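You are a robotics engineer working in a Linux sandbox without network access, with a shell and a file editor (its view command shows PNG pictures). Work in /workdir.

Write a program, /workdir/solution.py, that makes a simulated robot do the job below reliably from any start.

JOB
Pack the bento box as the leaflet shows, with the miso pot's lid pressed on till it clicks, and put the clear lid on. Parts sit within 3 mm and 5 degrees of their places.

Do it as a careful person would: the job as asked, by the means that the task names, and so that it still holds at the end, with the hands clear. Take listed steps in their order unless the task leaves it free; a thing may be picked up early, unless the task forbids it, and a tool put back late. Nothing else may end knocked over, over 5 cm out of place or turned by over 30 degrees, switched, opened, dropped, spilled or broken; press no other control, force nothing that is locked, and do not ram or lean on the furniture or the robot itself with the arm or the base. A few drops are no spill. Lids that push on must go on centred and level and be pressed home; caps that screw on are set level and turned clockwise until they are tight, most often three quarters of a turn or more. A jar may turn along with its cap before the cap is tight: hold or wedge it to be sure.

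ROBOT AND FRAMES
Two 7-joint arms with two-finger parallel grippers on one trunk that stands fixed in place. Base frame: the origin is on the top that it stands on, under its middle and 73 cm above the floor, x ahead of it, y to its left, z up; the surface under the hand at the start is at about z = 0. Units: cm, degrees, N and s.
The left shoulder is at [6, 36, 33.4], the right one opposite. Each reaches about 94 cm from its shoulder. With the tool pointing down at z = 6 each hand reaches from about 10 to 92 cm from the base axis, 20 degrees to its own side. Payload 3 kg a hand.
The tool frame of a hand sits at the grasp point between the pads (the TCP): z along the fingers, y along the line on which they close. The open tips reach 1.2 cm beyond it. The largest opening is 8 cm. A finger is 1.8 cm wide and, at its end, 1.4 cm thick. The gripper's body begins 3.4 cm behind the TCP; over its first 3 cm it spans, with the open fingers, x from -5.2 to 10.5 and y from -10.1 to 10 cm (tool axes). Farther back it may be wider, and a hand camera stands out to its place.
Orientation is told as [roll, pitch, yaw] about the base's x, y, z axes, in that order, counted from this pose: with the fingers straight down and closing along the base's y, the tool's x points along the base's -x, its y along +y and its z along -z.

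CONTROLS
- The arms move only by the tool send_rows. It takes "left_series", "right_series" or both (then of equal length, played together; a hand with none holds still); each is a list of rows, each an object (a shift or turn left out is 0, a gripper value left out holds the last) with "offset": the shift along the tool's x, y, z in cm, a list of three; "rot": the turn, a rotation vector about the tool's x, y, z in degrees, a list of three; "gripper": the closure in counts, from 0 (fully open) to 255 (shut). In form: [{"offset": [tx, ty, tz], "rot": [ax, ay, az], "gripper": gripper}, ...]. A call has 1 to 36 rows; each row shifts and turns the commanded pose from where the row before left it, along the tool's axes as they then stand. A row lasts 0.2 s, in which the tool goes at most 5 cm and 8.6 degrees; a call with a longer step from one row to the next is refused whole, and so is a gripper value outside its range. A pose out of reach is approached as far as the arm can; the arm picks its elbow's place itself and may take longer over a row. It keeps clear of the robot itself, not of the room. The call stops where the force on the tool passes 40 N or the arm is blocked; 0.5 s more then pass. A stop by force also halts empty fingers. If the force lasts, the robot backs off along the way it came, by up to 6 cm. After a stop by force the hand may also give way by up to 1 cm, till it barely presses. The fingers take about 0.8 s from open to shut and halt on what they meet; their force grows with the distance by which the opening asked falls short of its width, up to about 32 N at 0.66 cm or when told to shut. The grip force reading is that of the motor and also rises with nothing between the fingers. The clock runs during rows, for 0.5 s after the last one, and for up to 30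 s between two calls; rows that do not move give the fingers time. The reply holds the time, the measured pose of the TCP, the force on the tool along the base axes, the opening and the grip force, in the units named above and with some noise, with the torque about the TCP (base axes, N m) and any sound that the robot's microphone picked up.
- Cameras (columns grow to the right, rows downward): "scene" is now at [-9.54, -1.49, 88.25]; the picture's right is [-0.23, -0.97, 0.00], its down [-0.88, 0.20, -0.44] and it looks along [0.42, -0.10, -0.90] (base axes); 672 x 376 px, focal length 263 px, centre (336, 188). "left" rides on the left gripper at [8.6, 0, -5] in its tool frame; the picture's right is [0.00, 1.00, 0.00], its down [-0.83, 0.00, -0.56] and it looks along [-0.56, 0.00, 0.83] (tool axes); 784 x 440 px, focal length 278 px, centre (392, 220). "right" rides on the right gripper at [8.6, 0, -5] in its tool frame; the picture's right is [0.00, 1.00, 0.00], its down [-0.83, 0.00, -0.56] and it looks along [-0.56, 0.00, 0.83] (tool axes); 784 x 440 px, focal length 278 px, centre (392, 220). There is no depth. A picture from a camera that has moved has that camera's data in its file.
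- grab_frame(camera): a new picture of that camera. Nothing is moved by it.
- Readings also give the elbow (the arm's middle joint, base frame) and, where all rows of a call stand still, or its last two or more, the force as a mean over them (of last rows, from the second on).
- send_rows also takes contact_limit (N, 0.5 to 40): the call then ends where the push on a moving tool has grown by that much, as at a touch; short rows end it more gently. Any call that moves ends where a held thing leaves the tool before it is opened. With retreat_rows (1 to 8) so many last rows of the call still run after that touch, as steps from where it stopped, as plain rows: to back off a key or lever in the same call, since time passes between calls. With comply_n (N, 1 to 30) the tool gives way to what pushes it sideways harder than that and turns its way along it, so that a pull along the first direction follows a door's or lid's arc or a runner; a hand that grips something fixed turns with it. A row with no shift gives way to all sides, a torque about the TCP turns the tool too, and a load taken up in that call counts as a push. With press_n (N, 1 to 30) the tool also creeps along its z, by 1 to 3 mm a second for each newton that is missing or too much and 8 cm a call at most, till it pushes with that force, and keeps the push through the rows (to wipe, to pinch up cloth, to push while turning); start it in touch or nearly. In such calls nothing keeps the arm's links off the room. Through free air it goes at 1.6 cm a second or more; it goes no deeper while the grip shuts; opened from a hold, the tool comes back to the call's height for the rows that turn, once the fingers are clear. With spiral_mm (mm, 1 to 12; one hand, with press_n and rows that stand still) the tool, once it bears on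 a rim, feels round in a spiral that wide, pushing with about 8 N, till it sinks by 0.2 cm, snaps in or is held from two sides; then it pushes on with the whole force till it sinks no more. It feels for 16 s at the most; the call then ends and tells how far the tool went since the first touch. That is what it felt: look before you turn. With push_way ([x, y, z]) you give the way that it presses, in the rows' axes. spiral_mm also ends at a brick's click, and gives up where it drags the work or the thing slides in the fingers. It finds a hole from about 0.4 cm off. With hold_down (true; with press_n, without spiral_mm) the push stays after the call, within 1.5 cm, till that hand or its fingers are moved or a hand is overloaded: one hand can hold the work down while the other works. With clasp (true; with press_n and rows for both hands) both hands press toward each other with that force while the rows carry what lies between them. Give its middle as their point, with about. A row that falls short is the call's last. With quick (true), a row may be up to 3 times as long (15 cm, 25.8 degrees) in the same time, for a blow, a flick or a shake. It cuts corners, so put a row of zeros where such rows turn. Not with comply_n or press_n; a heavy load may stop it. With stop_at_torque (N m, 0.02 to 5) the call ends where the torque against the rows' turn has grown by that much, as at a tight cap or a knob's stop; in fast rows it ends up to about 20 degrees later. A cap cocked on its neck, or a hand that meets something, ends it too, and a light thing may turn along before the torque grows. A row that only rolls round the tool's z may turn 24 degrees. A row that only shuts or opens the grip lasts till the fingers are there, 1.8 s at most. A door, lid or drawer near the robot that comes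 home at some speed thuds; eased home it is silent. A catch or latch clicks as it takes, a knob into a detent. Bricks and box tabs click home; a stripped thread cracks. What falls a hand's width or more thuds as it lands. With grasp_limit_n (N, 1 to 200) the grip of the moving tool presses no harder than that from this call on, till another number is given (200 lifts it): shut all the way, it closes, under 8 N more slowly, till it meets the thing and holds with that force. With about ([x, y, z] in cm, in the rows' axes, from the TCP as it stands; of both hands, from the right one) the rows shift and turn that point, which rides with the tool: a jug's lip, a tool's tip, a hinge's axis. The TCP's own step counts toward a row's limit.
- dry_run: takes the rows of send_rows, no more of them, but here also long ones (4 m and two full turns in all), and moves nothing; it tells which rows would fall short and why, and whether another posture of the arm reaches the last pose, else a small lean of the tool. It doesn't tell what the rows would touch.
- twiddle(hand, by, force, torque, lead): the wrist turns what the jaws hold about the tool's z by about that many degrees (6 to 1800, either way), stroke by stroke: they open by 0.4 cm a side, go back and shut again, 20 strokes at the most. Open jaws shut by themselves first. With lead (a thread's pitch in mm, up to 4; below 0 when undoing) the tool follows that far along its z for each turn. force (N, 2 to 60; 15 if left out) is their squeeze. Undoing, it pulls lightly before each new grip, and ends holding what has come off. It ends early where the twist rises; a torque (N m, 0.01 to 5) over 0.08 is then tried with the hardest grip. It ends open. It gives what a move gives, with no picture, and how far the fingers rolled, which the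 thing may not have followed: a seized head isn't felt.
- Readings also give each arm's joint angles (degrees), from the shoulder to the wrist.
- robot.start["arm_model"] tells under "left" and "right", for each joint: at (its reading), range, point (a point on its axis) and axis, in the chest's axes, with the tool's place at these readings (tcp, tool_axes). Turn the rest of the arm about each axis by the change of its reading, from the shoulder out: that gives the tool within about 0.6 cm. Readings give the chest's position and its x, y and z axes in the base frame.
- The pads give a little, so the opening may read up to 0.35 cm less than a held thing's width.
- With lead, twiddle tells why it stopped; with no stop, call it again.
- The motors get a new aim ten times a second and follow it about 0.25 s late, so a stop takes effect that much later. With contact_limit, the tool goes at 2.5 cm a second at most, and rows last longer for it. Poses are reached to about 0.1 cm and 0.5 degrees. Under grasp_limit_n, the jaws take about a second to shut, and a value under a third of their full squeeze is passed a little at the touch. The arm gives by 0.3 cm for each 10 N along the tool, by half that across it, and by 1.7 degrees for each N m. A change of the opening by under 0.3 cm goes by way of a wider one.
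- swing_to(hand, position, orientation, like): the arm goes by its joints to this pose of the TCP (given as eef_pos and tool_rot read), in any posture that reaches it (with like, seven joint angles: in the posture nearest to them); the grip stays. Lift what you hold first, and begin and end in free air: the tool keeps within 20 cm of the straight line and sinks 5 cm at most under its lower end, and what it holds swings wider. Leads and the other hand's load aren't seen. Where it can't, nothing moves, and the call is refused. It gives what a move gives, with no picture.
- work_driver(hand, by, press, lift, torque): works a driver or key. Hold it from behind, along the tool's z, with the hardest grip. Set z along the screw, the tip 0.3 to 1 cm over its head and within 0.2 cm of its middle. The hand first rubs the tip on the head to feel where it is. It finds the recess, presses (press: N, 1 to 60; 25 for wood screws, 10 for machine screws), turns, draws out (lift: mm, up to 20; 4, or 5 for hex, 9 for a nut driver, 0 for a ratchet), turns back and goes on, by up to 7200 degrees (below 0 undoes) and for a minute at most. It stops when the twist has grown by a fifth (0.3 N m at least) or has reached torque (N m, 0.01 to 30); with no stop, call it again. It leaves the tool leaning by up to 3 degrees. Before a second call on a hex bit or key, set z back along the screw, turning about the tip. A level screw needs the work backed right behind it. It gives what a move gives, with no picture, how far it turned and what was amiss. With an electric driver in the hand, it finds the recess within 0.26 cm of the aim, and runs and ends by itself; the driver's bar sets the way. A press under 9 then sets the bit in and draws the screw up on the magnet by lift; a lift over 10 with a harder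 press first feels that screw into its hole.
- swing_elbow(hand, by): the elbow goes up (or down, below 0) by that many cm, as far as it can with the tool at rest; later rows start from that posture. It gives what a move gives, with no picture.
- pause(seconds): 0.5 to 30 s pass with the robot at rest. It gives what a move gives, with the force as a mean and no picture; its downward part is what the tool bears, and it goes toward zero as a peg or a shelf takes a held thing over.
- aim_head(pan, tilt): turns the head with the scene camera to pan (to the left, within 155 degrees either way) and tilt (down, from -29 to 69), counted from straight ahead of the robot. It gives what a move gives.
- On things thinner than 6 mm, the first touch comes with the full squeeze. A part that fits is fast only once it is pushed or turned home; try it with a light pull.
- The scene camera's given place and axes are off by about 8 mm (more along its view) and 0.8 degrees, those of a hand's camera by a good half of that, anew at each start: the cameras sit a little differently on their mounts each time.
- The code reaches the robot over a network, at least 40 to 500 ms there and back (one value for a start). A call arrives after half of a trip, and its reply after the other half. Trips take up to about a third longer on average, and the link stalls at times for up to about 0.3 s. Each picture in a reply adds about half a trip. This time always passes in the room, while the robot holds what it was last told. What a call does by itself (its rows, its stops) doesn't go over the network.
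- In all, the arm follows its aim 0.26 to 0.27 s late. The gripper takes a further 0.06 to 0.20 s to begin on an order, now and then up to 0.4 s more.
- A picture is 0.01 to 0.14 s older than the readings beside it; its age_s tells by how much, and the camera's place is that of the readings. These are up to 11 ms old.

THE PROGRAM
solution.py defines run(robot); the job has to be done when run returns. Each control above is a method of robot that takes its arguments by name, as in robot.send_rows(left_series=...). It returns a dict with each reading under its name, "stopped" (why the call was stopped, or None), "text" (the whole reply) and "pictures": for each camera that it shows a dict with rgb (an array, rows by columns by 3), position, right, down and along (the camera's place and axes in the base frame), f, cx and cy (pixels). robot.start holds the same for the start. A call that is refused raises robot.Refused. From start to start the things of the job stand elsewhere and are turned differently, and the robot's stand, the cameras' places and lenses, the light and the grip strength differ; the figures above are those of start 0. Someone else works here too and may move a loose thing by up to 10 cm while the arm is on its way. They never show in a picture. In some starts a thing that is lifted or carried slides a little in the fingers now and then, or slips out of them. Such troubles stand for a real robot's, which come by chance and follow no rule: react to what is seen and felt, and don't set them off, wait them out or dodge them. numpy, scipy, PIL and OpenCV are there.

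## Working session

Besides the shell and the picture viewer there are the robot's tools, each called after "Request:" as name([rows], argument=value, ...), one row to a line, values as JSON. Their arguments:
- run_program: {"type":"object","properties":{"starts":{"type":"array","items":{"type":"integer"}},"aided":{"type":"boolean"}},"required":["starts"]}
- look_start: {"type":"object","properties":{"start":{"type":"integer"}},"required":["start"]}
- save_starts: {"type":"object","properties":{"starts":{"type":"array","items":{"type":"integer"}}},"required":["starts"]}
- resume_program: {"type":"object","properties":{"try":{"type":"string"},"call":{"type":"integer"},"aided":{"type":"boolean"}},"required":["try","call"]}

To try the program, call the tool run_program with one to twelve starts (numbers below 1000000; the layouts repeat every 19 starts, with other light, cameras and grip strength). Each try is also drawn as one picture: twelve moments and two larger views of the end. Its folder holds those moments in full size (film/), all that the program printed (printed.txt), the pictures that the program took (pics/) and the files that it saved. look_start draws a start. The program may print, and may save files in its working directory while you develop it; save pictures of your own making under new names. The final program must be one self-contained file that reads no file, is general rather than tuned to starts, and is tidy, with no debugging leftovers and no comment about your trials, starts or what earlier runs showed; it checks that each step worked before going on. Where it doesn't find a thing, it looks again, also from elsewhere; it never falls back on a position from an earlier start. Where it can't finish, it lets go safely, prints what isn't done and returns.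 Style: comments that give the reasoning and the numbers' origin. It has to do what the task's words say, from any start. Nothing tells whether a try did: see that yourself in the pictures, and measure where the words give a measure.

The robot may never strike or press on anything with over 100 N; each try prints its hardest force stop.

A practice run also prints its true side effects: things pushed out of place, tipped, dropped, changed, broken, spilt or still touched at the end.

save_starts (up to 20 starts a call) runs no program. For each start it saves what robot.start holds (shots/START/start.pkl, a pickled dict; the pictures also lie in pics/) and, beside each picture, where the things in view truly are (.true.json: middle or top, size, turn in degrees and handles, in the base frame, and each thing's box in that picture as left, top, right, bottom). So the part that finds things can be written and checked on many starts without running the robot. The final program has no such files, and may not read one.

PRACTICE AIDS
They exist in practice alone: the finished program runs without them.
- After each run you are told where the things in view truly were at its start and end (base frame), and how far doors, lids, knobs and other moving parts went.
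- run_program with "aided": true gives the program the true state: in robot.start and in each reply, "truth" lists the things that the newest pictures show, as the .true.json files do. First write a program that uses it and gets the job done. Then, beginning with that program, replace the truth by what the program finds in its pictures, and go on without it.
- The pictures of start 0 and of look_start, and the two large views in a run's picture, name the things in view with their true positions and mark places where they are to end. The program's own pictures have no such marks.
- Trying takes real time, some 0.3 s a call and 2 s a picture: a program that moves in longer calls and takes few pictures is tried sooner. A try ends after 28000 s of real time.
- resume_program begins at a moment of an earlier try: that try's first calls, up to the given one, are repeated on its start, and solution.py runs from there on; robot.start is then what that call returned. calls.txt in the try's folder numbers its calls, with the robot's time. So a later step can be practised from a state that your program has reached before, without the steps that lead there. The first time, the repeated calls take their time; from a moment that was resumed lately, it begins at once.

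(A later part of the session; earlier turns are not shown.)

```bash
cd /workdir; cat src/00_head.py src/10_arm.py
```

```text
"""Packs the bento box as its leaflet shows. Units: cm, degrees, N."""
import warnings
from collections import namedtuple
from dataclasses import dataclass
from itertools import islice, product

import cv2
import numpy as np
from scipy.ndimage import gaussian_filter1d, minimum_filter1d
from scipy.optimize import least_squares
from scipy.spatial.distance import cdist
from scipy.spatial.transform import Rotation

# The angles of a thing that stands on end are ambiguous, but any of them will do.
warnings.filterwarnings('ignore', 'Gimbal lock')

# An upright thing's pose is [x, y, height of its foot, yaw]. That of a tumbled thing or of a
# tool is [x, y, z, yaw, pitch, roll]; a tool's pitch is a lean about the line on which it closes.


@dataclass(frozen=True)
class Part:
    name: str
    size: tuple          # along its own x, y and z; the fingers close along y
    period: int          # turn after which it is the same again; 0 for a round thing
    bite: float = 0.0    # how far the finger tips go down past its top
    force: float = 8.0   # squeeze: food is soft, the cups are thin
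    drop: float = 0.0    # height from which it is let go in the box

    @property
    def large(self):
        return self.size[0] > 10


@dataclass(eq=False)
class Thing:
    part: Part
    pose: np.ndarray
    place: np.ndarray = None   # in the box's frame, once it has been packed
    home: np.ndarray = None    # where it last stood before it was lifted
    fallen: bool = False       # whether it has ever fallen, or fallen over

    @property
    def tumbled(self):
        return len(self.pose) == 6

    @property
    def middle(self):
        return middle_of(self.part, self.pose)

    def seen_at(self, pose):
        """Takes a new pose; of the turns that look alike upright, the one nearest to the old."""
        if len(pose) == 4:
            period = self.part.period
            pose[3] = self.pose[3] + (wrap(pose[3] - self.pose[3], period) if period else 0)
        self.pose = pose


# The fingers flare out 1.9 cm above their tips and would wedge against the box's wall,
# so the wide pieces are held by their top and let go a little above the floor.
BOX = Part('bento box', (24.4, 18.4, 4.8), 180)
LONG_DIVIDER = Part('long divider', (23.4, 0.4, 3.8), 180, 1.7, 200)
SHORT_DIVIDER = Part('short divider', (17.4, 0.4, 3.8), 180, 1.7, 200)
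RICE = Part('rice roll', (3.0, 5.0, 3.0), 180, 0.9, 8, 0.25)
OMELETTE = Part('omelette slice', (3.2, 4.8, 2.4), 180, 0.75, 8, 0.45)
GREEN_CUP = Part('green side cup', (4.75, 4.75, 2.1), 0, 0.55, 5, 0.5)
ORANGE_CUP = Part('orange side cup', (4.75, 4.75, 2.1), 0, 0.55, 5, 0.5)
MEATBALL = Part('meatball', (3.1, 3.1, 2.8), 0, 1.55, 3)
TOMATO = Part('cherry tomato', (2.9, 2.9, 2.6), 0, 1.45, 6)
SUSHI = Part('sushi roll', (3.1, 3.1, 2.6), 360, 1.6, 6, 0.15)
POT = Part('miso pot', (2.8, 2.8, 2.6), 0, 1.6, 8, 0.15)
POT_LID = Part('pot lid', (3.1, 3.1, 1.1), 0, 0.8, 200)
CLEAR_LID = Part('bento lid', (25.4, 19.4, 3.3), 180, 1.3, 200)
SHEET = Part('leaflet', (42.0, 0.0, 26.2), 180)   # its pose is that of its lower edge

FLOOR = 0.5        # the box's floor above the table
RIM = 4.8          # and its rim
CUP_RIM = 2.6      # a side cup's rim, in the box
RACK = 1.0         # the dividers' foot in their rack
BOARD = 0.8        # the chopping board's top above the table
COVERED = 3.8      # the clear lid's foot when it is home on the box
LEAN = 0.577       # the leaflet leans back by 30 degrees: this much for each cm of height

DIVIDERS = (LONG_DIVIDER, SHORT_DIVIDER)
CUPS = (GREEN_CUP, ORANGE_CUP)
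BALLS = (TOMATO, MEATBALL)
# What sits in or on another part, and how far above that part's foot.
SEATS = {MEATBALL: (ORANGE_CUP, 0.4), TOMATO: (GREEN_CUP, 0.4), POT_LID: (POT, 2.0)}

# The leaflet's steps in their order, each with its place as measured on the
# leaflet's plan: from the box's middle to the right, away from the reader, up, turn.
LEAFLET = [
    (LONG_DIVIDER, (0, 0, FLOOR, 0)),
    (SHORT_DIVIDER, (0, 0, FLOOR, 90)),
    (RICE, (-9.6, 4.5, FLOOR, 0)),
    (RICE, (-6.0, 4.5, FLOOR, 0)),
    (RICE, (-2.4, 4.5, FLOOR, 0)),
    (OMELETTE, (-8.3, -4.5, FLOOR, 0)),
    (OMELETTE, (-3.7, -4.5, FLOOR, 0)),
    (ORANGE_CUP, (8.7, 4.5, FLOOR, 0)),
    (GREEN_CUP, (3.3, 4.5, FLOOR, 0)),
    (MEATBALL, (8.7, 4.5, FLOOR + 0.4, 0)),
    (TOMATO, (3.3, 4.5, FLOOR + 0.4, 0)),
    (SUSHI, (2.4, -4.5, FLOOR, 0)),
    (SUSHI, (6.0, -4.5, FLOOR, 0)),
    (POT, (9.6, -4.5, FLOOR, 0)),
    (POT_LID, (9.6, -4.5, FLOOR + 2.0, 0)),
    (CLEAR_LID, (0, 0, COVERED, 0)),
]


class Trouble(Exception):
    """A step that could not be done."""


def wrap(angle, period=360):
    return (angle + period / 2) % period - period / 2


def heading(yaw):
    return np.array([np.cos(np.radians(yaw)), np.sin(np.radians(yaw))])


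def bearing(vector):
    return np.degrees(np.arctan2(vector[1], vector[0]))


def apart(a, b):
    """Distance between two places, seen from above."""
    return float(np.hypot(a[0] - b[0], a[1] - b[1]))


def attitude(pose):
    return Rotation.from_euler('ZYX', np.append(pose[3:], [0, 0])[:3], degrees=True)


def placed(pose, points):
    """Points of a thing's own frame, in the base frame."""
    return np.asarray(points, float) @ attitude(pose).as_matrix().T + pose[:3]


def frame(pose):
    """A pose as a 4 x 4 matrix. A tool's frame is then that of an upright thing in its grip."""
    return np.block([[attitude(pose).as_matrix(), np.c_[pose[:3]]], [0, 0, 0, 1]])


def pose_of(matrix):
    return np.append(matrix[:3, 3], Rotation.from_matrix(matrix[:3, :3]).as_euler('ZYX', degrees=True))


def tilt(pose):
    return np.degrees(np.arccos(np.clip(frame(pose)[2, 2], -1, 1)))


def middle_of(part, pose):
    return placed(pose, [0, 0, part.size[2] / 2])


def compose(pose, inner):
    """The pose of what sits at `inner` in the frame of a thing at `pose`."""
    if len(pose) == 6:
        return pose_of(frame(pose) @ frame(inner))
    return np.r_[placed(pose, inner[:3]), pose[3] + inner[3], inner[4:]]


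def relative(pose, other):
    """The pose `other` in the frame of a thing at `pose`."""
    if len(pose) == 6:
        return pose_of(np.linalg.inv(frame(pose)) @ frame(other))
    c, s = heading(pose[3])
    x, y, z = other[:3] - pose[:3]
    return np.r_[c * x + s * y, c * y - s * x, z, other[3] - pose[3], other[4:]]

# ------------------------------------------------------------------ the arms

SHOULDERS = {'left': np.array([6.0, 36.0, 33.4]), 'right': np.array([6.0, -36.0, 33.4])}
UPPER_ARM, FOREARM = 32.66, 39.28   # from joint to joint, by the arm's model
CAMERA_MOUNT = np.array([8.62, 0.0, -5.05])
CAMERA_DOWN = 34.2   # the pitch at which a hand's camera looks straight down
TIP = 1.2            # the finger tips beyond the TCP
FARTHEST = 66.0      # x that the wrist's top may reach: the wall behind the leaflet is at 75
TRAVEL = 8.5         # TCP height at which the finger tips clear the box's rim by 2.5 cm


def tool_axes(yaw, pitch, roll=0.0):
    turn = Rotation.from_euler('xyz', [roll, pitch, yaw], degrees=True)
    return turn.as_matrix() @ np.diag([-1.0, 1.0, -1.0])


def tool_for_camera(x, y, z, yaw, pitch):
    """The tool's pose that puts its camera at x, y, z."""
    return np.r_[np.array([x, y, z]) - tool_axes(yaw, pitch) @ CAMERA_MOUNT, yaw, pitch, 0]


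def raised(tool, z):
    return np.r_[tool[:2], z, tool[3:]]


def swung(tool, pivot, turn):
    """The tool's pose after a turn (a rotation vector in the base's axes) about a point."""
    rotation = Rotation.from_rotvec(turn, degrees=True)
    axes = rotation.as_matrix() @ tool_axes(*tool[3:]) @ tool_axes(0, 0)
    roll, pitch, yaw = Rotation.from_matrix(axes).as_euler('xyz', degrees=True)
    return np.r_[pivot + rotation.apply(tool[:3] - pivot), tool[3] + wrap(yaw - tool[3]), pitch, roll]


def bend(wrist):
    """The upper arm's lean forward and the elbow's inner angle, for a wrist this far from the shoulder."""
    span = np.clip(np.linalg.norm(wrist), 10, 70)
    at_shoulder, at_elbow = (np.degrees(np.arccos((UPPER_ARM**2 + side**2 - opposite**2) / (2 * UPPER_ARM * side)))
                             for side, opposite in ((span, FOREARM), (FOREARM, span)))
    return bearing([wrist[2], np.hypot(*wrist[:2])]) - at_shoulder, at_elbow


def hand_blocks(opening):
    """The hand as blocks (lowest and highest corner) in the tool's frame, for y >= 0.

    The first three are the body, the electronics and the camera; the others make
    a finger, which is 1.4 thick and from 1.9 above its tip flares by 0.7 for each cm.
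    """
    blocks = [[[-2.7, -1, -12], [2.7, 10.1, -3.4]],
              [[-5.7, -1, -12], [-2.7, 3.5, -5.2]],
              [[2.7, -1, -12], [11.0, 2.4, -5.7]]]
    for flare in (0, 0.15, 0.3, 0.45, 0.6, 0.75, 0.9, 1.2):
        lowest = TIP - (1.85 + flare / 0.7 if flare else 0)
        blocks.append([[-0.9, opening / 2, -3.4], [0.9, opening / 2 + 1.38 + flare, lowest]])
    return np.array(blocks)


# Points along the lower edges of the hand's body; with them, the finger tips and the wrist.
BODY = np.array([[x, side * high[1], high[2]] for low, high in hand_blocks(0)[:3]
                 for x in (low[0], high[0]) for side in np.linspace(-1, 1, 5)])
HAND = np.vstack([BODY, [-0.9, 0, TIP], [0.9, 0, TIP],
                  *([*5.5 * heading(turn), z] for turn in range(0, 360, 45) for z in (-12, -21, -31))])


class Arm:
    """One arm. Rows are steps from the commanded pose, so that pose is tracked here."""

    def __init__(self, robot, side):
        self.robot, self.side = robot, side
        self.sign = 1 if side == 'right' else -1
        self.shoulder = SHOULDERS[side]
        self.other_shoulder = SHOULDERS['left' if side == 'right' else 'right']
        self.aim = np.zeros(6)
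        self.holding = False
        self.gripped = 0.0    # the opening at which the fingers last came to rest on something
        self.clicks = 0
        self.leaflet = None   # its pose, once it has been seen
        self._read(robot.start)
        self._adopt()

    def _read(self, reply):
        def reading(name):
            return reply[f'{self.side}_{name}']
        roll, pitch, yaw = reading('tool_rot')
        self.at = np.r_[reading('eef_pos'), self.aim[3] + wrap(yaw - self.aim[3]), pitch, roll]
        self.opening = reading('opening')
        self.joints = reading('joint angles')
        self.elbow_out = self.sign * (self.shoulder[1] - reading('elbow')[1])
        text = reply.get('text', '')
        self.text = text  # DEV
        self.force = np.array(reply.get(f'{self.side}_mean force', reading('wrist_force')))  # DEV
        self.torque = np.array(reading('torque'))  # DEV
        self.clicks += any(line.startswith('heard') and ('snap' in line or 'click' in line)
                           for line in text.splitlines())
        if 'left the tool' in text or self.opening < max(0.45 * self.gripped, 0.15):
            self.holding = False

    def _adopt(self):
        """After a stop, or a pose out of reach, the robot goes on from where it is."""
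        self.aim = self.at.copy()

    def _rows(self, way, step, turn):
        """Rows through the poses of `way`, each with the pose that it ends at."""
        rows, last, axes = [], self.aim, tool_axes(*self.aim[3:])
        for goal in way:
            start = last
            count = max(np.linalg.norm(goal[:3] - start[:3]) / step,
                        np.linalg.norm(goal[3:] - start[3:]) / turn, 1)
            for pose in np.linspace(start, goal, int(np.ceil(count)) + 1)[1:]:
                new_axes = tool_axes(*pose[3:])
                rot = Rotation.from_matrix(axes.T @ new_axes).as_rotvec(degrees=True)
                row = {'offset': (axes.T @ (pose[:3] - last[:3])).tolist(), 'rot': rot.tolist()}
                rows.append((row, pose))
                last, axes = pose, new_axes
        return rows

    def _send(self, rows, **options):
        reply = self.robot.send_rows(**{f'{self.side}_series': rows}, **options)
        self._read(reply)
        return reply['stopped']

    def move(self, *way, step=4.0, opening=None, **options):
        """Goes through the poses in straight lines. Tells whether it got to the last."""
        rows = self._rows([np.asarray(pose, float) for pose in way], step, turn=6.5)
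        if opening is not None:
            # The fingers are empty; under a grasp limit they would close too slowly.
            rows[0][0]['gripper'], options['grasp_limit_n'] = self._counts(opening), 200
        for first in range(0, len(rows), 36):
            batch = rows[first:first + 36]
            self.aim = batch[-1][1]
            stopped = self._send([row for row, _ in batch], **options)
            if (stopped or np.linalg.norm(self.at[:3] - self.aim[:3]) > 0.6
                    or np.abs(self.at[3:] - self.aim[3:]).max() > 3):
                self._adopt()
                return False
        return True

    def feel_to(self, goal, limit=3.0, step=0.5):
        """Goes slowly to `goal`, unless it touches something with `limit` first."""
        return self.move(self.aim + goal - self.at, step=step, contact_limit=limit)

    def trim(self, goal, within=0.06, level=0.12):
        """Takes out what is read to be left of the way to `goal`. Tells whether it moved freely.

        The joints stick and slip by about 1 mm, so a full correction would overshoot.
        """
        for _ in range(5 if level > 0.1 else 8):
            error = goal - self.at
            if np.hypot(*error[:2]) < within and abs(error[2]) < level and abs(error[3]) < 5 * within:
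                break
            if not self.move(self.aim + 0.65 * error, contact_limit=3):
                return False
        return True

    def drag(self, shift, force):
        """Moves by `shift` while pressing down; the first rows let the push build up."""
        self.move(*[self.aim] * 3, self.aim + shift, step=0.1, press_n=force)
        self._adopt()

    @staticmethod
    def _counts(opening):
        return int(round(255 * (1 - min(max(opening, 0), 8) / 8)))

    def open_to(self, opening):
        self.holding = False
        if self._send([{'gripper': self._counts(opening)}]):
            self._adopt()

    def shut(self, force):
        if self._send([{'gripper': 255}], grasp_limit_n=force):
            self._adopt()
        self.gripped = self.opening

    def rest(self, seconds=0.5):
        self._read(self.robot.pause(seconds=seconds))

    def azimuth(self, place):
        return bearing(place[:2] - self.shoulder[:2])

    def yaw_for(self, place, yaw):
        """`yaw` plus the whole turns that the last joint needs (its range: -209 to 119)."""
        middle = self.azimuth(place) + self.sign * 45
        return middle + wrap(yaw - middle)

    def wrist(self, tool):
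        """The wrist, from the shoulder: by the arm's model 20.7 behind the TCP and 8.8 beside the tool's axis."""
        along = tool_axes(*tool[3:])[:, 2]
        flange = tool[:3] - 20.7 * along - self.shoulder
        outward = np.append(flange[:2], 0)
        outward -= (outward @ along) * along
        return flange - 8.8 * outward / np.linalg.norm(outward)

    def reach(self, tool):
        """How far (cm) a pose lies within what the arm reaches with its elbow up.

        The wrist can be from 21.1 to 71.9 away from the shoulder. With the hand high and near,
        the elbow goes back, and so outward; more than 5 cm of that could meet a side wall.
        """
        wrist = self.wrist(tool)
        span, back = np.linalg.norm(wrist), -UPPER_ARM * heading(bend(wrist)[0])[1]
        return min(span - 21.3, 70.5 - span, 5 - max(back, 0) * self.sign * heading(bearing(wrist))[1])

    def room(self, tool):
        """How much farther ahead a pose could lie, before the back wall or the leaflet is too near."""
        axes = tool_axes(*tool[3:])
        room = FARTHEST - tool[0] + 31 * axes[0, 2]
        if self.leaflet is None:
            return room
        x, y, z = attitude(self.leaflet).inv().apply(HAND @ axes.T + tool[:3] - self.leaflet[:3]).T
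        facing = (np.abs(x) < SHEET.size[0] / 2 + 1.5) & (z < SHEET.size[2] + 1.5)
        return (LEAN * z - y - 0.8)[facing].min(initial=room)

    def ease(self, tool):
        """Like `reach`, with the room ahead and the last joint's range counted in."""
        return min(self.reach(tool), 3 * self.room(tool) + 0.1,
                   (150 - abs(tool[3] - self.azimuth(tool) - self.sign * 45)) / 10)

    def base_gap(self, tool):
        """How far the hand's body is from the axis of the other arm's base; it needs about 10 cm."""
        points = BODY @ tool_axes(*tool[3:]).T + tool[:3]
        return np.hypot(*(points[:, :2] - self.other_shoulder[:2]).T).min()

    def eased(self, tool):
        """A pose shifted till it is in easy reach, and clear of what is ahead and of the other arm's base."""
        tool = tool + [min(self.room(tool), 0), 0, 0, 0, 0, 0]
        for _ in range(40):
            if self.reach(tool) < 1.5:
                tool[:2] += heading(self.azimuth(tool)) * (1 if apart(tool, self.shoulder) < 50 else -1)
            elif self.base_gap(tool) < 12:
                tool[:2] += heading(bearing(tool[:2] - self.other_shoulder[:2]))
            else:
                break
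        return tool + [min(self.room(tool), 0), 0, 0, 0, 0, 0]

    def can_follow(self, *way):
        """Asks the robot whether all of this way is in reach and clear of itself."""
        rows = [row for row, _ in self._rows(way, step=25.0, turn=60.0)]
        return 'fall short' not in self.robot.dry_run(**{f'{self.side}_series': rows})['text']

    def route(self, start, goal, height=TRAVEL):
        """A way from one pose to another: up, across and down.

        It bends round the arm's own shoulder, which the tool can't come near. Near the
        other arm's base it goes straight in and out, and turns only from 25 cm off,
        where even the clear lid's corners pass.
        """
        height = max(height, min(start[2], goal[2]))
        rise, arrive = (raised(pose, max(height, pose[2])) for pose in (start, goal))
        leave, come = rise.copy(), arrive.copy()
        for pose in (leave, come):
            away = pose[:2] - self.other_shoulder[:2]
            pose[:2] += heading(bearing(away)) * max(25 - np.hypot(*away), 0)
        across = np.linspace(leave, come, int(max(apart(leave, come) / 12, abs(come[3] - leave[3]) / 20)) + 2)
        nearest = min(apart(leave, self.shoulder), apart(come, self.shoulder), 40)
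        for pose in across[1:-1]:
            pose[:2] += heading(self.azimuth(pose)) * max(nearest - apart(pose, self.shoulder), 0)
            pose[:] = self.eased(pose)
        way, last = [], start
        for pose in [rise, *across, arrive, goal]:
            if np.abs(pose - last).max() > 0.02:
                way.append(pose)
                last = pose
        return way or [goal]

    def travel(self, goal, height=TRAVEL, **options):
        self.lift_elbow(12 if self.elbow_out > 4 else 70)
        return self.move(*self.route(self.aim, np.asarray(goal, float), height), **options)

    def rise(self):
        """Goes straight up, to the height for travel and by 3 cm at least."""
        return self.move(raised(self.aim, max(TRAVEL, self.aim[2] + 3)), step=1.5)

    def swing(self, pose):
        """Goes by the joints to an upright pose, with the elbow in the upright plane through it.

        The hand has to be empty. The joints' zeros are offset by 14.6 and 206.8 degrees.
        """
        azimuth, (upper, elbow) = self.azimuth(pose), bend(self.wrist(pose))
        upper, elbow = upper - 14.6, 206.8 - elbow
        like = [self.sign * azimuth, upper, 0, elbow, 0, 180 - upper - elbow, self.sign * (azimuth - pose[3])]
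        # The way may sink by 5 cm. Stretched out, the arm may have to draw in before it can rise.
        if self.aim[2] < 15 and not self.move(raised(self.aim, 16)):
            drawn = self.aim - np.r_[10 * heading(self.azimuth(self.aim)), 0, 0, 0, 0]
            self.move(drawn, raised(drawn, 16))
        try:
            self._read(self.robot.swing_to(hand=self.side, position=pose[:3].tolist(),
                                           orientation=[0, 0, float(wrap(pose[3]))],
                                           like=[float(angle) for angle in like]))
        except self.robot.Refused:
            return False
        self.at[3] = pose[3] + wrap(self.at[3] - pose[3])
        self.aim = pose if np.abs(self.at - pose).max() < 1 else self.at.copy()
        return self.aim is pose

    def lift_elbow(self, sunk=12):
        """From move to move the arm lets its elbow sink aside, where it is awkward and could meet a wall."""
        if abs(self.joints[2]) < sunk:
            return
        if self.holding:
            self._read(self.robot.swing_elbow(hand=self.side, by=30))
        else:
            radius = np.clip(apart(self.aim, self.shoulder), 40, 62)
            place = self.shoulder[:2] + radius * heading(self.azimuth(self.aim))
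            self.swing(self.eased(np.r_[place, 22, self.yaw_for(place, self.aim[3]), 0, 0]))

    def park(self):
        """Waits on its own side of the table, so high that the other arm passes below."""
        spot = np.r_[(50.0, -37, 58) if self.side == 'right' else (42.0, 46, 42), 0, 0, 0]
        if np.abs(self.aim - spot).max() > 1 and not self.swing(spot):
            self.lift_elbow(0)
            if not (self.swing(spot) or self.travel(spot, height=16)):
                raise Trouble(f'the {self.side} arm does not get out of the way')
```

```bash
cd /workdir; cat src/20_vision.py
```

```text
# ------------------------------------------------------------------ seeing

# Pictures are balanced so that the lit table has this colour, which makes rice white.
TABLE_COLOUR = np.array([0.89, 1.0, 0.95], np.float32)

# Colours as soft ranges (from none, to full, to full, to none) of hue, saturation, value.
ANY = (-999, -998, 998, 999)
PAINTS = {
    'dark': (ANY, ANY, (-2, -1, 0.32, 0.50)),
    'pitch': (ANY, ANY, (-2, -1, 0.13, 0.22)),
    'nori': (ANY, (-2, -1, 0.22, 0.31), (-2, -1, 0.38, 0.55)),
    'grey': (ANY, (-2, -1, 0.045, 0.08), (0.36, 0.52, 9, 10)),
    'dusk': (ANY, (-2, -1, 0.045, 0.08), (0.18, 0.30, 9, 10)),
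    'blush': ((-55, -35, 45, 70), (-2, -1, 0.14, 0.22), (0.36, 0.52, 9, 10)),
    'red': ((-28, -14, 9, 16), (0.26, 0.42, 2, 3), (0.06, 0.14, 9, 10)),
    'sheen': ((-40, -25, 8, 16), (0.06, 0.12, 2, 3), (0.85, 1.05, 9, 10)),
    'scarlet': ((0, 4, 14, 20), (0.45, 0.60, 2, 3), (0.10, 0.22, 9, 10)),
    'brown': ((4, 11, 27, 33), (0.16, 0.28, 0.68, 0.80), (0.04, 0.10, 0.80, 1.0)),
    'meat': ((4, 11, 27, 33), (0.16, 0.28, 0.68, 0.80), (0.04, 0.10, 0.50, 0.66)),
    'orange': ((15, 21, 33, 38), (0.42, 0.62, 2, 3), (0.10, 0.22, 9, 10)),
    'yellow': ((30, 36, 52, 62), (0.26, 0.40, 2, 3), (0.15, 0.30, 9, 10)),
    'green': ((60, 78, 125, 140), (0.20, 0.34, 2, 3), (0.05, 0.12, 9, 10)),
    'blue': ((200, 208, 232, 245), (0.46, 0.58, 2, 3), (0.10, 0.20, 9, 10)),
    'violet': ((211, 216, 290, 300), (0.16, 0.28, 2, 3), (0.08, 0.16, 9, 10)),
    'board': ((192, 200, 214, 222), (0.22, 0.30, 0.44, 0.52), (0.20, 0.32, 9, 10)),
    'print': (ANY, ANY, ANY),
    'table': ((70, 95, 165, 185), (0.04, 0.07, 0.16, 0.22), (0.35, 0.48, 9, 10)),
}
# White things turn pinkish in the light that the box's red floor throws back.
MIXTURES = {'white': ('grey', 'blush'), 'black': ('nori', 'pitch'), 'rice': ('white', 'black'),
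            'lacquer': ('red', 'sheen'), 'egg': ('yellow', 'orange'), 'china': ('white', 'dusk'),
            'cobalt': ('blue', 'violet'), 'filling': ('white', 'orange', 'green')}


class View:
    """A hand camera's picture with its place in the room."""

    def __init__(self, picture, tcp, mount, opening, load=0.0):
        self.raw = cv2.GaussianBlur(picture['rgb'].astype(np.float32), (0, 0), 0.7) + 1
        self.focal = picture['f']
        self.middle = np.array([picture['cx'], picture['cy']]) - 0.5   # as pixel indices
        axes = np.array([picture[k] for k in ('right', 'down', 'along')], float)
        c, s = heading(CAMERA_DOWN)
        self.tcp, self.tool = tcp, axes.T @ [[0, 1, 0], [-c, 0, -s], [-s, 0, c]]
        # The place given with a picture is about 1 mm aside from what the tool's
        # own reading implies, and it is that reading that the grip goes by.
        self.given = tcp + self.tool @ CAMERA_MOUNT, axes
        self.opening, self.load = opening, load   # how far a held thing reaches past the TCP
        self.rgb, self.hsv, self.paints = None, None, {}
        self.remount(mount)
        self.mask_fingers()

    def remount(self, mount):
        """`mount`: the camera's shift and turn from where it is said to be, in its own axes."""
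        position, axes = self.given
        self.position = position + mount[:3] @ axes
        self.axes = Rotation.from_rotvec(mount[3:], degrees=True).as_matrix().T @ axes

    def balance(self, table):
        self.rgb = self.raw * (TABLE_COLOUR / np.float32(table))
        self.hsv = cv2.cvtColor(self.rgb, cv2.COLOR_RGB2HSV)
        self.hsv[..., 0] = (self.hsv[..., 0] + 60) % 360 - 60

    def project(self, points):
        seen = (points - self.position) @ self.axes.T
        pixels = self.middle + self.focal * seen[..., :2] / np.maximum(seen[..., 2:], 0.5)
        return np.clip(pixels, -9000, 9000)

    def mask_fingers(self):
        """Sets `clear`, which is 1 where the fingers and their load don't hide the room."""
        clear = np.ones(self.raw.shape[:2], np.float32)
        # Each finger as two convex pieces, given by their sections (inner y, outer y, z).
        pieces = [[[x, side * (self.opening / 2 + y), z] for *ys, z in piece for y in ys for x in (-1, 1)]
                  for piece in (((0, 1.4, TIP), (0, 1.4, -0.6)), ((0, 1.4, -0.6), (1.5, 4.0, -4.5)))
                  for side in (-1, 1)]
        if self.load:
            pieces.append(list(product((-1.7, 1.7), (-self.opening / 2, self.opening / 2), (-0.5, self.load))))
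        for corners in pieces:
            hull = cv2.convexHull(self.project(np.array(corners) @ self.tool.T + self.tcp).astype(np.int32))
            cv2.fillConvexPoly(clear, hull, 0)
        self.clear = cv2.erode(clear, np.ones((7, 7)), borderValue=0)

    def paint(self, name):
        """How much each pixel is of this colour, from 0 to 1."""
        if name not in self.paints:
            if name in ('light', 'shade'):
                # These have no bounds: any step of a fifth in brightness makes an edge.
                share = np.log(self.hsv[..., 2]) * (1.5 if name == 'light' else -1.5)
            elif name in MIXTURES:
                share = np.minimum(sum(self.paint(part) for part in MIXTURES[name]), 1)
            else:
                share = 1
                for k, (a, b, c, d) in enumerate(PAINTS[name]):
                    value = self.hsv[..., k]
                    share = share * np.clip(np.minimum((value - a) / (b - a), (d - value) / (d - c)), 0, 1)
            self.paints[name] = share
        return self.paints[name]

    @staticmethod
    def sample(image, pixels):
        pixels = pixels.astype(np.float32)
        return cv2.remap(image, pixels[..., 0], pixels[..., 1], cv2.INTER_LINEAR)

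    def sample_many(self, image, pixels):
        """Like `sample`, of three layers, for a list of pixels that may be longer than OpenCV takes."""
        rows = np.resize(pixels, (len(pixels) // 1000 + 1, 1000, 2))
        return self.sample(image, rows).reshape(-1, 3)[:len(pixels)]

    def from_above(self, image, xs, ys, z):
        """The picture as a map of the level z; rows follow x and columns y."""
        grid = np.stack(np.meshgrid(xs, ys, [z], indexing='ij'), -1)[:, :, 0]
        return self.sample(image, self.project(grid))


def ring(a, b, z, corner=None):
    """Points round a rectangle with rounded corners (a circle if none is given), at height z."""
    corner = a / 2 if corner is None else corner
    directions = heading(np.arange(3.75, 360, 7.5)).T
    points = np.sign(directions) * [a / 2 - corner, b / 2 - corner] + corner * directions
    if a > 10:
        # A long side may pass behind the camera; it needs points on its visible part.
        points = np.vstack(np.linspace(points, np.roll(points, 1, 0), 10, endpoint=False))
    return np.c_[points, np.full(len(points), z)]


def turned(*profile):
    """Points on a round body, from (diameter, height) pairs."""
    return np.vstack([ring(width, width, z) for width, z in profile])


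def ball(width, height):
    angles = np.radians(np.arange(-84, 90, 12))
    return turned(*zip(width * np.cos(angles), height / 2 * (1 + np.sin(angles))))


def slab(a, b, corner, low, high):
    return np.vstack([ring(a, b, low, corner), ring(a, b, high, corner)])


def loaf(*profile):
    """Points on a rice roll, from the (width, y) of its rounded square sections."""
    sections = [ring(width, width, y, 0.75) for width, y in profile]
    return np.vstack(sections)[:, [0, 2, 1]] + [0, 0, 1.5]


def rounded(a, b, corner, low, high):
    """The band from `low` to `high` outside (below 0: inside) a rounded rectangle's edge."""
    def inside(x, y):
        dx, dy = np.abs(x) - a / 2 + corner, np.abs(y) - b / 2 + corner
        beyond = np.hypot(np.maximum(dx, 0), np.maximum(dy, 0)) + np.minimum(np.maximum(dx, dy), 0) - corner
        return (beyond >= low) & (beyond <= high)
    return inside


def disc(low, high):
    return rounded(0, 0, 0, low, high)


def blob(paint, z, a, b=None, corner=None):
    """The patches of a thing of one colour that stands free."""
    shape = (a, b or a, corner or a / 2)
    return [(paint, 1, z, rounded(*shape, -9, -0.15)), (paint, -0.8, z, rounded(*shape, 0.5, 1.1))]


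def cup_look(paint):
    """Its floor may be filled, or mirror the lamp, so it is known by its wall alone."""
    return Look([(paint, 1, 1.8, disc(1.7, 2.15)), (paint, -0.8, 1.5, disc(2.75, 3.35))],
                [(paint, turned((3.9, 0), (4.7, 2.0)))], lumps=0.08)


def divider_look(length):
    """Its sides mirror the table, so it is known by its top edge alone."""
    return Look([('lacquer', 1, 3.8, rounded(length, 0.36, 0, -9, 0)),
                 ('lacquer', -0.5, 3.8, lambda x, y: (abs(abs(x) - length / 2 - 1.5) < 1) & (abs(y) < 0.4)),
                 ('lacquer', -0.5, 3.4, lambda x, y: (abs(x) < length / 2) & (abs(abs(y) - 1.8) < 0.3))],
                [('lacquer', ring(length, 0.4, 3.8, 0.01))])


# How each thing looks, as measured in close pictures. `patches` (colour, weight, height,
# region seen from above) find it roughly; `bodies` (colour, points of a convex body)
# give the outlines that are then fitted to the picture's edges. `plain` is the share of
# these outlines that shows, where bodies hide each other or the ground is of the same
# colour, and `lumps` is how far the real outline strays from them.
Look = namedtuple('Look', 'patches bodies plain lumps', defaults=[1.0, 0.0])
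LOOKS = {
    BOX: Look([('dark', 0.8, 4.8, rounded(24.4, 18.4, 0.8, -0.7, -0.1)),
               ('dark', -0.7, 4.0, rounded(24.4, 18.4, 0.8, 0.8, 1.6)),
               ('red', 0.4, 0.5, rounded(24.4, 18.4, 0.8, -9, -2))],
              [('dark', np.vstack([ring(23.8, 17.8, 0, 0.8), ring(24.42, 18.42, 4.55, 0.8),
                                   ring(24.3, 18.3, 4.68, 0.8)]))]),
    CLEAR_LID: Look([('dark', 0.7, 1.0, rounded(25.4, 19.4, 0, -0.45, 0)),
                     ('dark', 0.4, 3.0, rounded(6, 1.2, 0, -9, -0.1)),
                     ('dark', -0.7, 1.0, rounded(25.4, 19.4, 0, -2.4, -1.4)),
                     ('dark', -0.4, 1.0, rounded(25.4, 19.4, 0, 0.8, 1.4))],
                    [('dark', slab(25.35, 19.33, 0.01, 0, 1.27))]),
    SHEET: Look([('grey', 1.3, 1.0, lambda x, y: (abs(x) < 20.5) & (abs(y - 1.2) < 0.8)),
                 ('grey', -1.0, 0.0, lambda x, y: (abs(x) < 20.5) & (abs(y + 1.0) < 0.6)),
                 ('grey', -0.5, 0.5, lambda x, y: (abs(abs(x) - 22.5) < 0.9) & (abs(y) < 0.9))],
                [('grey', np.array([[x, LEAN * z, z] for x in np.linspace(-21, 21, 15)
                                    for z in np.linspace(0.45, 26.2, 15)]))]),
    LONG_DIVIDER: divider_look(23.4),
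    SHORT_DIVIDER: divider_look(17.4),
    RICE: Look([('black', 0.5, 2.4, rounded(2.4, 1.7, 0, -9, 0)),
                ('white', 0.5, 2.4, lambda x, y: (abs(x) < 1.1) & (abs(y - 1.7) < 0.5)),
                ('white', 0.5, 2.4, lambda x, y: (abs(x) < 1.1) & (abs(y + 1.7) < 0.5)),
                ('white', -0.5, 2.4, rounded(2.4, 1.7, 0, -9, 0)),
                ('rice', -0.4, 1.8, lambda x, y: (abs(x) < 1.5) & (abs(abs(y) - 3.3) < 0.4))],
               [('white', loaf((2.1, -2.36), (2.82, -2.06), (2.82, -1.0))),
                ('white', loaf((2.1, 2.36), (2.82, 2.06), (2.82, 1.0))),
                ('black', loaf((2.88, -0.98), (2.88, 0.98)))], 0.7, 0.08),
    OMELETTE: Look(blob('yellow', 1.5, 3.2, 4.8, 1.2),
                   [('yellow', slab(3.11, 4.7, 1.17, 0.04, 2.32))], lumps=0.13),
    SUSHI: Look([('white', 1.1, 2.6, disc(0.7, 1.3)), ('white', -0.9, 2.6, disc(1.7, 2.1)),
                 ('white', -0.2, 2.6, disc(0, 0.4)), ('brown', -0.6, 2.6, disc(0.6, 1.0))],
                [('light', turned((2.92, 2.55)))]),
    POT: Look([('brown', 0.6, 2.6, disc(0, 0.9)), ('white', 0.5, 2.6, disc(1.1, 1.4)),
               ('brown', -0.8, 2.6, disc(1.3, 1.8))],
              [('brown', turned((2.0, 2.58)))]),
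    POT_LID: Look(blob('blue', 0.7, 3.1), [('blue', turned((3.06, 0), (3.06, 1.0)))]),
    GREEN_CUP: cup_look('green'),
    ORANGE_CUP: cup_look('orange'),
    TOMATO: Look(blob('scarlet', 1.3, 2.9), [('scarlet', ball(2.82, 2.55))]),
    MEATBALL: Look([('meat', 1.15, 1.4, disc(0, 1.3)), ('meat', -0.4, 1.4, disc(1.95, 2.55))],
                   [('shade', ball(3.0, 2.75))], 0.85, 0.13),
}


def likeness(view, part, pose):
    """How well the colours at a pose agree with the part's patches: about 1 at best."""
    reach = max(part.size[:2]) / 2 + 2.6
    x, y = np.mgrid[-reach:reach:0.17, -reach:reach:0.17]
    score = 0.0
    for paint, weight, z, inside in LOOKS[part].patches:
        within = inside(x, y)
        pixels = view.project(placed(pose, np.c_[x[within], y[within], np.full(within.sum(), z)]))
        seen = view.sample(view.clear, pixels[None])
        score += weight * (view.sample(view.paint(paint), pixels[None]) * seen).sum() / max(seen.sum(), 0.3 * seen.size)
    return score


def matches(view, part, middle, radius, foot):
    """Rough poses of `part` within `radius` of a place, the likeliest first."""
    cell = 0.3 if part.large else 0.2
    half = int((np.hypot(*part.size[:2]) / 2 + 2.2) / cell)
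    steps = np.arange(-int(radius / cell) - half, int(radius / cell) + half + 1) * cell
    dx, dy = np.mgrid[-half:half + 1, -half:half + 1] * cell
    patches = LOOKS[part].patches
    maps = [view.from_above(view.paint(paint) * view.clear, middle[0] + steps, middle[1] + steps, foot + z)
            for paint, _, z, _ in patches]
    best = np.full((len(steps), len(steps)), -9.0, np.float32)
    best_yaw = np.zeros_like(best)
    for yaw in np.arange(-180, 0, 3 if part.large else 10) if part.period == 180 else [-90]:
        c, s = heading(yaw)
        score = 0
        for image, (_, weight, _, inside) in zip(maps, patches):
            kernel = inside(c * dx + s * dy, c * dy - s * dx).astype(np.float32)
            score = score + cv2.filter2D(image, -1, kernel * (weight / max(kernel.sum(), 1)))
        best_yaw[score > best] = yaw
        best = np.maximum(best, score)
    best[np.hypot(*np.meshgrid(steps, steps)) > radius] = -9
    found = []
    while len(found) < 8 and best.max() > 0.3:
        i, j = np.unravel_index(best.argmax(), best.shape)
        found.append(np.array([middle[0] + steps[i], middle[1] + steps[j], foot, best_yaw[i, j]]))
        cv2.circle(best, (int(j), int(i)), int(2.2 / cell), -9, -1)
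    return found


def outline(view, pose, body):
    """Points of a convex body along its outline, 3 pixels apart, with outward normals."""
    body = body[(placed(pose, body) - view.position) @ view.axes[2] > 2]
    if len(body) < 3:
        return np.zeros((0, 3)), np.zeros((0, 2))
    pixels = view.project(placed(pose, body))
    order = cv2.convexHull(pixels.astype(np.float32), returnPoints=False)[:, 0]
    order = np.append(order, order[0])
    sides = np.diff(pixels[order], axis=0)
    lengths = np.hypot(*sides.T) + 1e-9
    run = np.append(0, np.cumsum(lengths))
    stops = np.linspace(0, run[-1], int(max(run[-1] / 3, 24)), endpoint=False)
    k = np.searchsorted(run, stops, side='right') - 1
    share = ((stops - run[k]) / lengths[k])[:, None]
    points = body[order[k]] * (1 - share) + body[order[k + 1]] * share
    within = (np.abs(view.project(placed(pose, points)) - view.middle) < view.middle).all(1)
    return points[within], (sides[k] / lengths[k, None])[within, ::-1] * [1, -1]


# For each visible point of an outline: the point, the outline's normal and the picture's
# edge that was found along it. `visible` also lists the points that found none.
Edges = namedtuple('Edges', 'view points normals pixels visible')


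def find_edges(view, pose, bodies, reach):
    """Looks up to `reach` cm to both sides of the outlines for where their colour ends."""
    parts = [[np.zeros((0, n)) for n in (3, 2, 2, 3)]]
    for paint, body in bodies:
        points, normals = outline(view, pose, body)
        if not len(points):
            continue
        pixels = view.project(placed(pose, points))
        span = np.clip(reach * pixels_per_cm(view, pose), 2.5, 30)
        offsets = np.arange(-np.ceil(span) - 2.5, np.ceil(span) + 2.6, 0.5)
        lines = pixels[:, None] + normals[:, None] * offsets[:, None]
        colours, share = view.sample(view.rgb, lines), view.sample(view.paint(paint), lines)
        visible = view.sample(view.clear, lines[:, len(offsets) // 2 - 4:][:, :9]).min(1) > 0.5
        if paint == 'dark':
            # Black lacquer has dashes of light along its edges, and its walls mirror the
            # table: take the darkest of neighbouring lines, and the upper edges alone.
            colours = minimum_filter1d(colours, 7, axis=0, mode='wrap')
            share = -minimum_filter1d(-share, 7, axis=0, mode='wrap')
            visible &= points[:, 2] > 0.9 * body[:, 2].max()
        step = np.linalg.norm(colours[:, 2:] - colours[:, :-2], axis=2)[:, 3:-3]
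        strength = step * np.clip(share[:, :-8] - share[:, 8:], 0, 1)
        offsets = offsets[4:-4]
        k = (strength * np.exp(-0.5 * (offsets / span) ** 2))[:, 1:-1].argmax(1) + 1
        rows = np.arange(len(k))
        good = (strength[rows, k] > 0.012) & (share[rows, k] - share[rows, k + 8] > 0.3)
        # The edge is the middle of the steepest stretch next to that place.
        near = np.abs(np.arange(len(offsets)) - k[:, None]) <= 3
        weights = np.maximum(step * near - 0.6 * (step * near).max(1, keepdims=True), 0) + 1e-12
        shift = weights @ offsets / weights.sum(1)
        keep = good & visible
        parts.append((points[keep], normals[keep], (pixels + normals * shift[:, None])[keep], points[visible]))
    return Edges(view, *map(np.vstack, zip(*parts)))


def misfit(edges, pose):
    """Pixels by which the outline at this pose misses each edge."""
    return ((edges.view.project(placed(pose, edges.points)) - edges.pixels) * edges.normals).sum(1)


def pixels_per_cm(view, pose):
    return view.focal / np.linalg.norm(view.position - pose[:3])


def support(edges, pose, part, strict=True):
    """The share of the visible outline that lies on an edge of the picture.

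    A frame's long sides still fit when it has slid along them, so strictly
    its sides and its ends are counted apart, and the worse of them tells.
    """
    slack = max(1.5, 1.5 * LOOKS[part].lumps * pixels_per_cm(edges.view, pose))
    close = edges.points[np.abs(misfit(edges, pose)) < slack]
    if not (strict and part in (BOX, CLEAR_LID)):
        return min(len(close) / max(len(edges.visible), 1) / LOOKS[part].plain, 1)
    ends = [np.abs(points[:, 0]) - np.abs(points[:, 1]) > 3 for points in (close, edges.visible)]
    return min((ends[0] == end).sum() / max((ends[1] == end).sum(), 20) for end in (True, False))


def fit(view, part, pose, free=(0, 1, 3), reach=0.6, strict=True):
    """Moves the `free` numbers of a pose till the outlines lie on the picture's edges.

    Gives the pose and its support.
    """
    pose, free, look = np.array(pose, float), list(free), LOOKS[part]
    for reach in (reach, reach * 0.6, min(reach * 0.35, 0.2), 0.15):
        edges = find_edges(view, pose, look.bodies, max(reach, 2 * look.lumps))
        if len(edges.points) < 10:
            return pose, 0.0

        def residuals(change):
            moved = pose.copy()
            moved[free] += change
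            # The small pull keeps in place what the visible edges leave open.
            return np.append(misfit(edges, moved), 0.2 * change)
        scale = max(0.5 + 3 * (reach - 0.15), look.lumps * pixels_per_cm(view, pose))
        pose[free] += least_squares(residuals, np.zeros(len(free)), loss='cauchy',
                                    f_scale=scale, max_nfev=12).x
    return pose, support(edges, pose, part, strict)


def filling_turn(view, pose):
    """A sushi roll's yaw: the way from its green filling to its orange one. None if unseen."""
    steps = np.arange(-0.9, 0.91, 0.05)
    offsets = np.stack(np.meshgrid(steps, steps, indexing='ij'), -1)
    colour = view.from_above(view.rgb, pose[0] + steps, pose[1] + steps, pose[2] + 2.57)
    warmth = (colour[..., 0] - colour[..., 1]) / (colour.max() + 1e-6)
    middles = []
    for side in (-warmth, warmth):
        weight = np.maximum(side - side.max() / 2, 0)
        if not side.max() > 0.06:
            return None
        middles.append(np.tensordot(weight, offsets) / weight.sum())
    return bearing(middles[1] - middles[0])


def between_ends(view, part, pose):
    """A divider's pose slid to midway between its ends. None unless both are seen.

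    Glare can pale an end too much for `fit`, but it stays redder than the table.
    """
    shifts, falls = np.arange(-3, 3.01, 0.02), []
    for end in (-1, 1):
        line = np.c_[end * part.size[0] / 2 + shifts, 0 * shifts, 0 * shifts + part.size[2]]
        pixels = view.project(placed(pose, line))[None]
        red, green, _ = view.sample(view.rgb, pixels)[0].T + 1e-3
        fall = -end * gaussian_filter1d((red - green) / (red + green), 5, order=1)
        falls.append(np.maximum(fall, 0) * view.sample(view.clear, pixels)[0])
    both = np.sqrt(falls[0] * falls[1])
    return compose(pose, np.array([shifts[both.argmax()], 0, 0, 0])) if both.max() > 0.004 else None


def table_colour(view, known=None):
    """The lit table's colour in this picture: the commonest tint on the work area.

    Once a camera's tint is known, only the brightness is measured again.
    """
    colours = view.from_above(view.raw * view.clear[..., None],
                              np.arange(8, 56, 0.5), np.arange(-48, 48, 0.5), 0).reshape(-1, 3)
    colours = colours[colours.min(1) > 25]
    tints = np.log(colours[:, [0, 2]] / colours[:, [1]])
    if known is None:
        counts, reds, blues = np.histogram2d(*tints.T, bins=60, range=[[-0.6, 0.6]] * 2)
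        i, j = np.unravel_index(cv2.GaussianBlur(counts, (0, 0), 1).argmax(), counts.shape)
        tint = np.array([reds[i], blues[j]]) + 0.01
    else:
        tint = np.log(known[[0, 2]] / known[1])
    table = colours[np.hypot(*(tints - tint).T) < 0.04]
    if len(table) < 100:
        return known
    lit = np.median(table[table[:, 1] >= np.median(table[:, 1])], axis=0)
    return lit if known is None else known * lit[1] / known[1]


def calibrate(views, box):
    """The camera's true mount, from pictures of the box taken with the hand turned.

    Gives the mount, the box's pose and how well the worst picture agrees with both.
    """
    mount = np.zeros(6)
    poses = [fit(view, BOX, box, free=(0, 1, 2, 3), reach=1.5)[0] for view in views]
    for reach in (0.2, 0.2, 0.15):
        found = [find_edges(view, pose, LOOKS[BOX].bodies, reach) for view, pose in zip(views, poses)]

        def residuals(x):
            for view in views:
                view.remount(x[:6])
            return np.concatenate([misfit(edges, np.array([x[6], x[7], 0, x[8]])) for edges in found]
                                  + [0.5 * x[:6]])
        x = np.r_[mount, box[[0, 1, 3]]]
        for scale in (4, 0.5):
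            x = least_squares(residuals, x, loss='cauchy', f_scale=scale, max_nfev=25).x
        residuals(x)
        mount, box = x[:6], np.array([x[6], x[7], 0, x[8]])
        poses = [box] * len(views)
    for view in views:
        view.mask_fingers()
    return mount, box, min(support(edges, box, BOX, strict=False) for edges in found)
```

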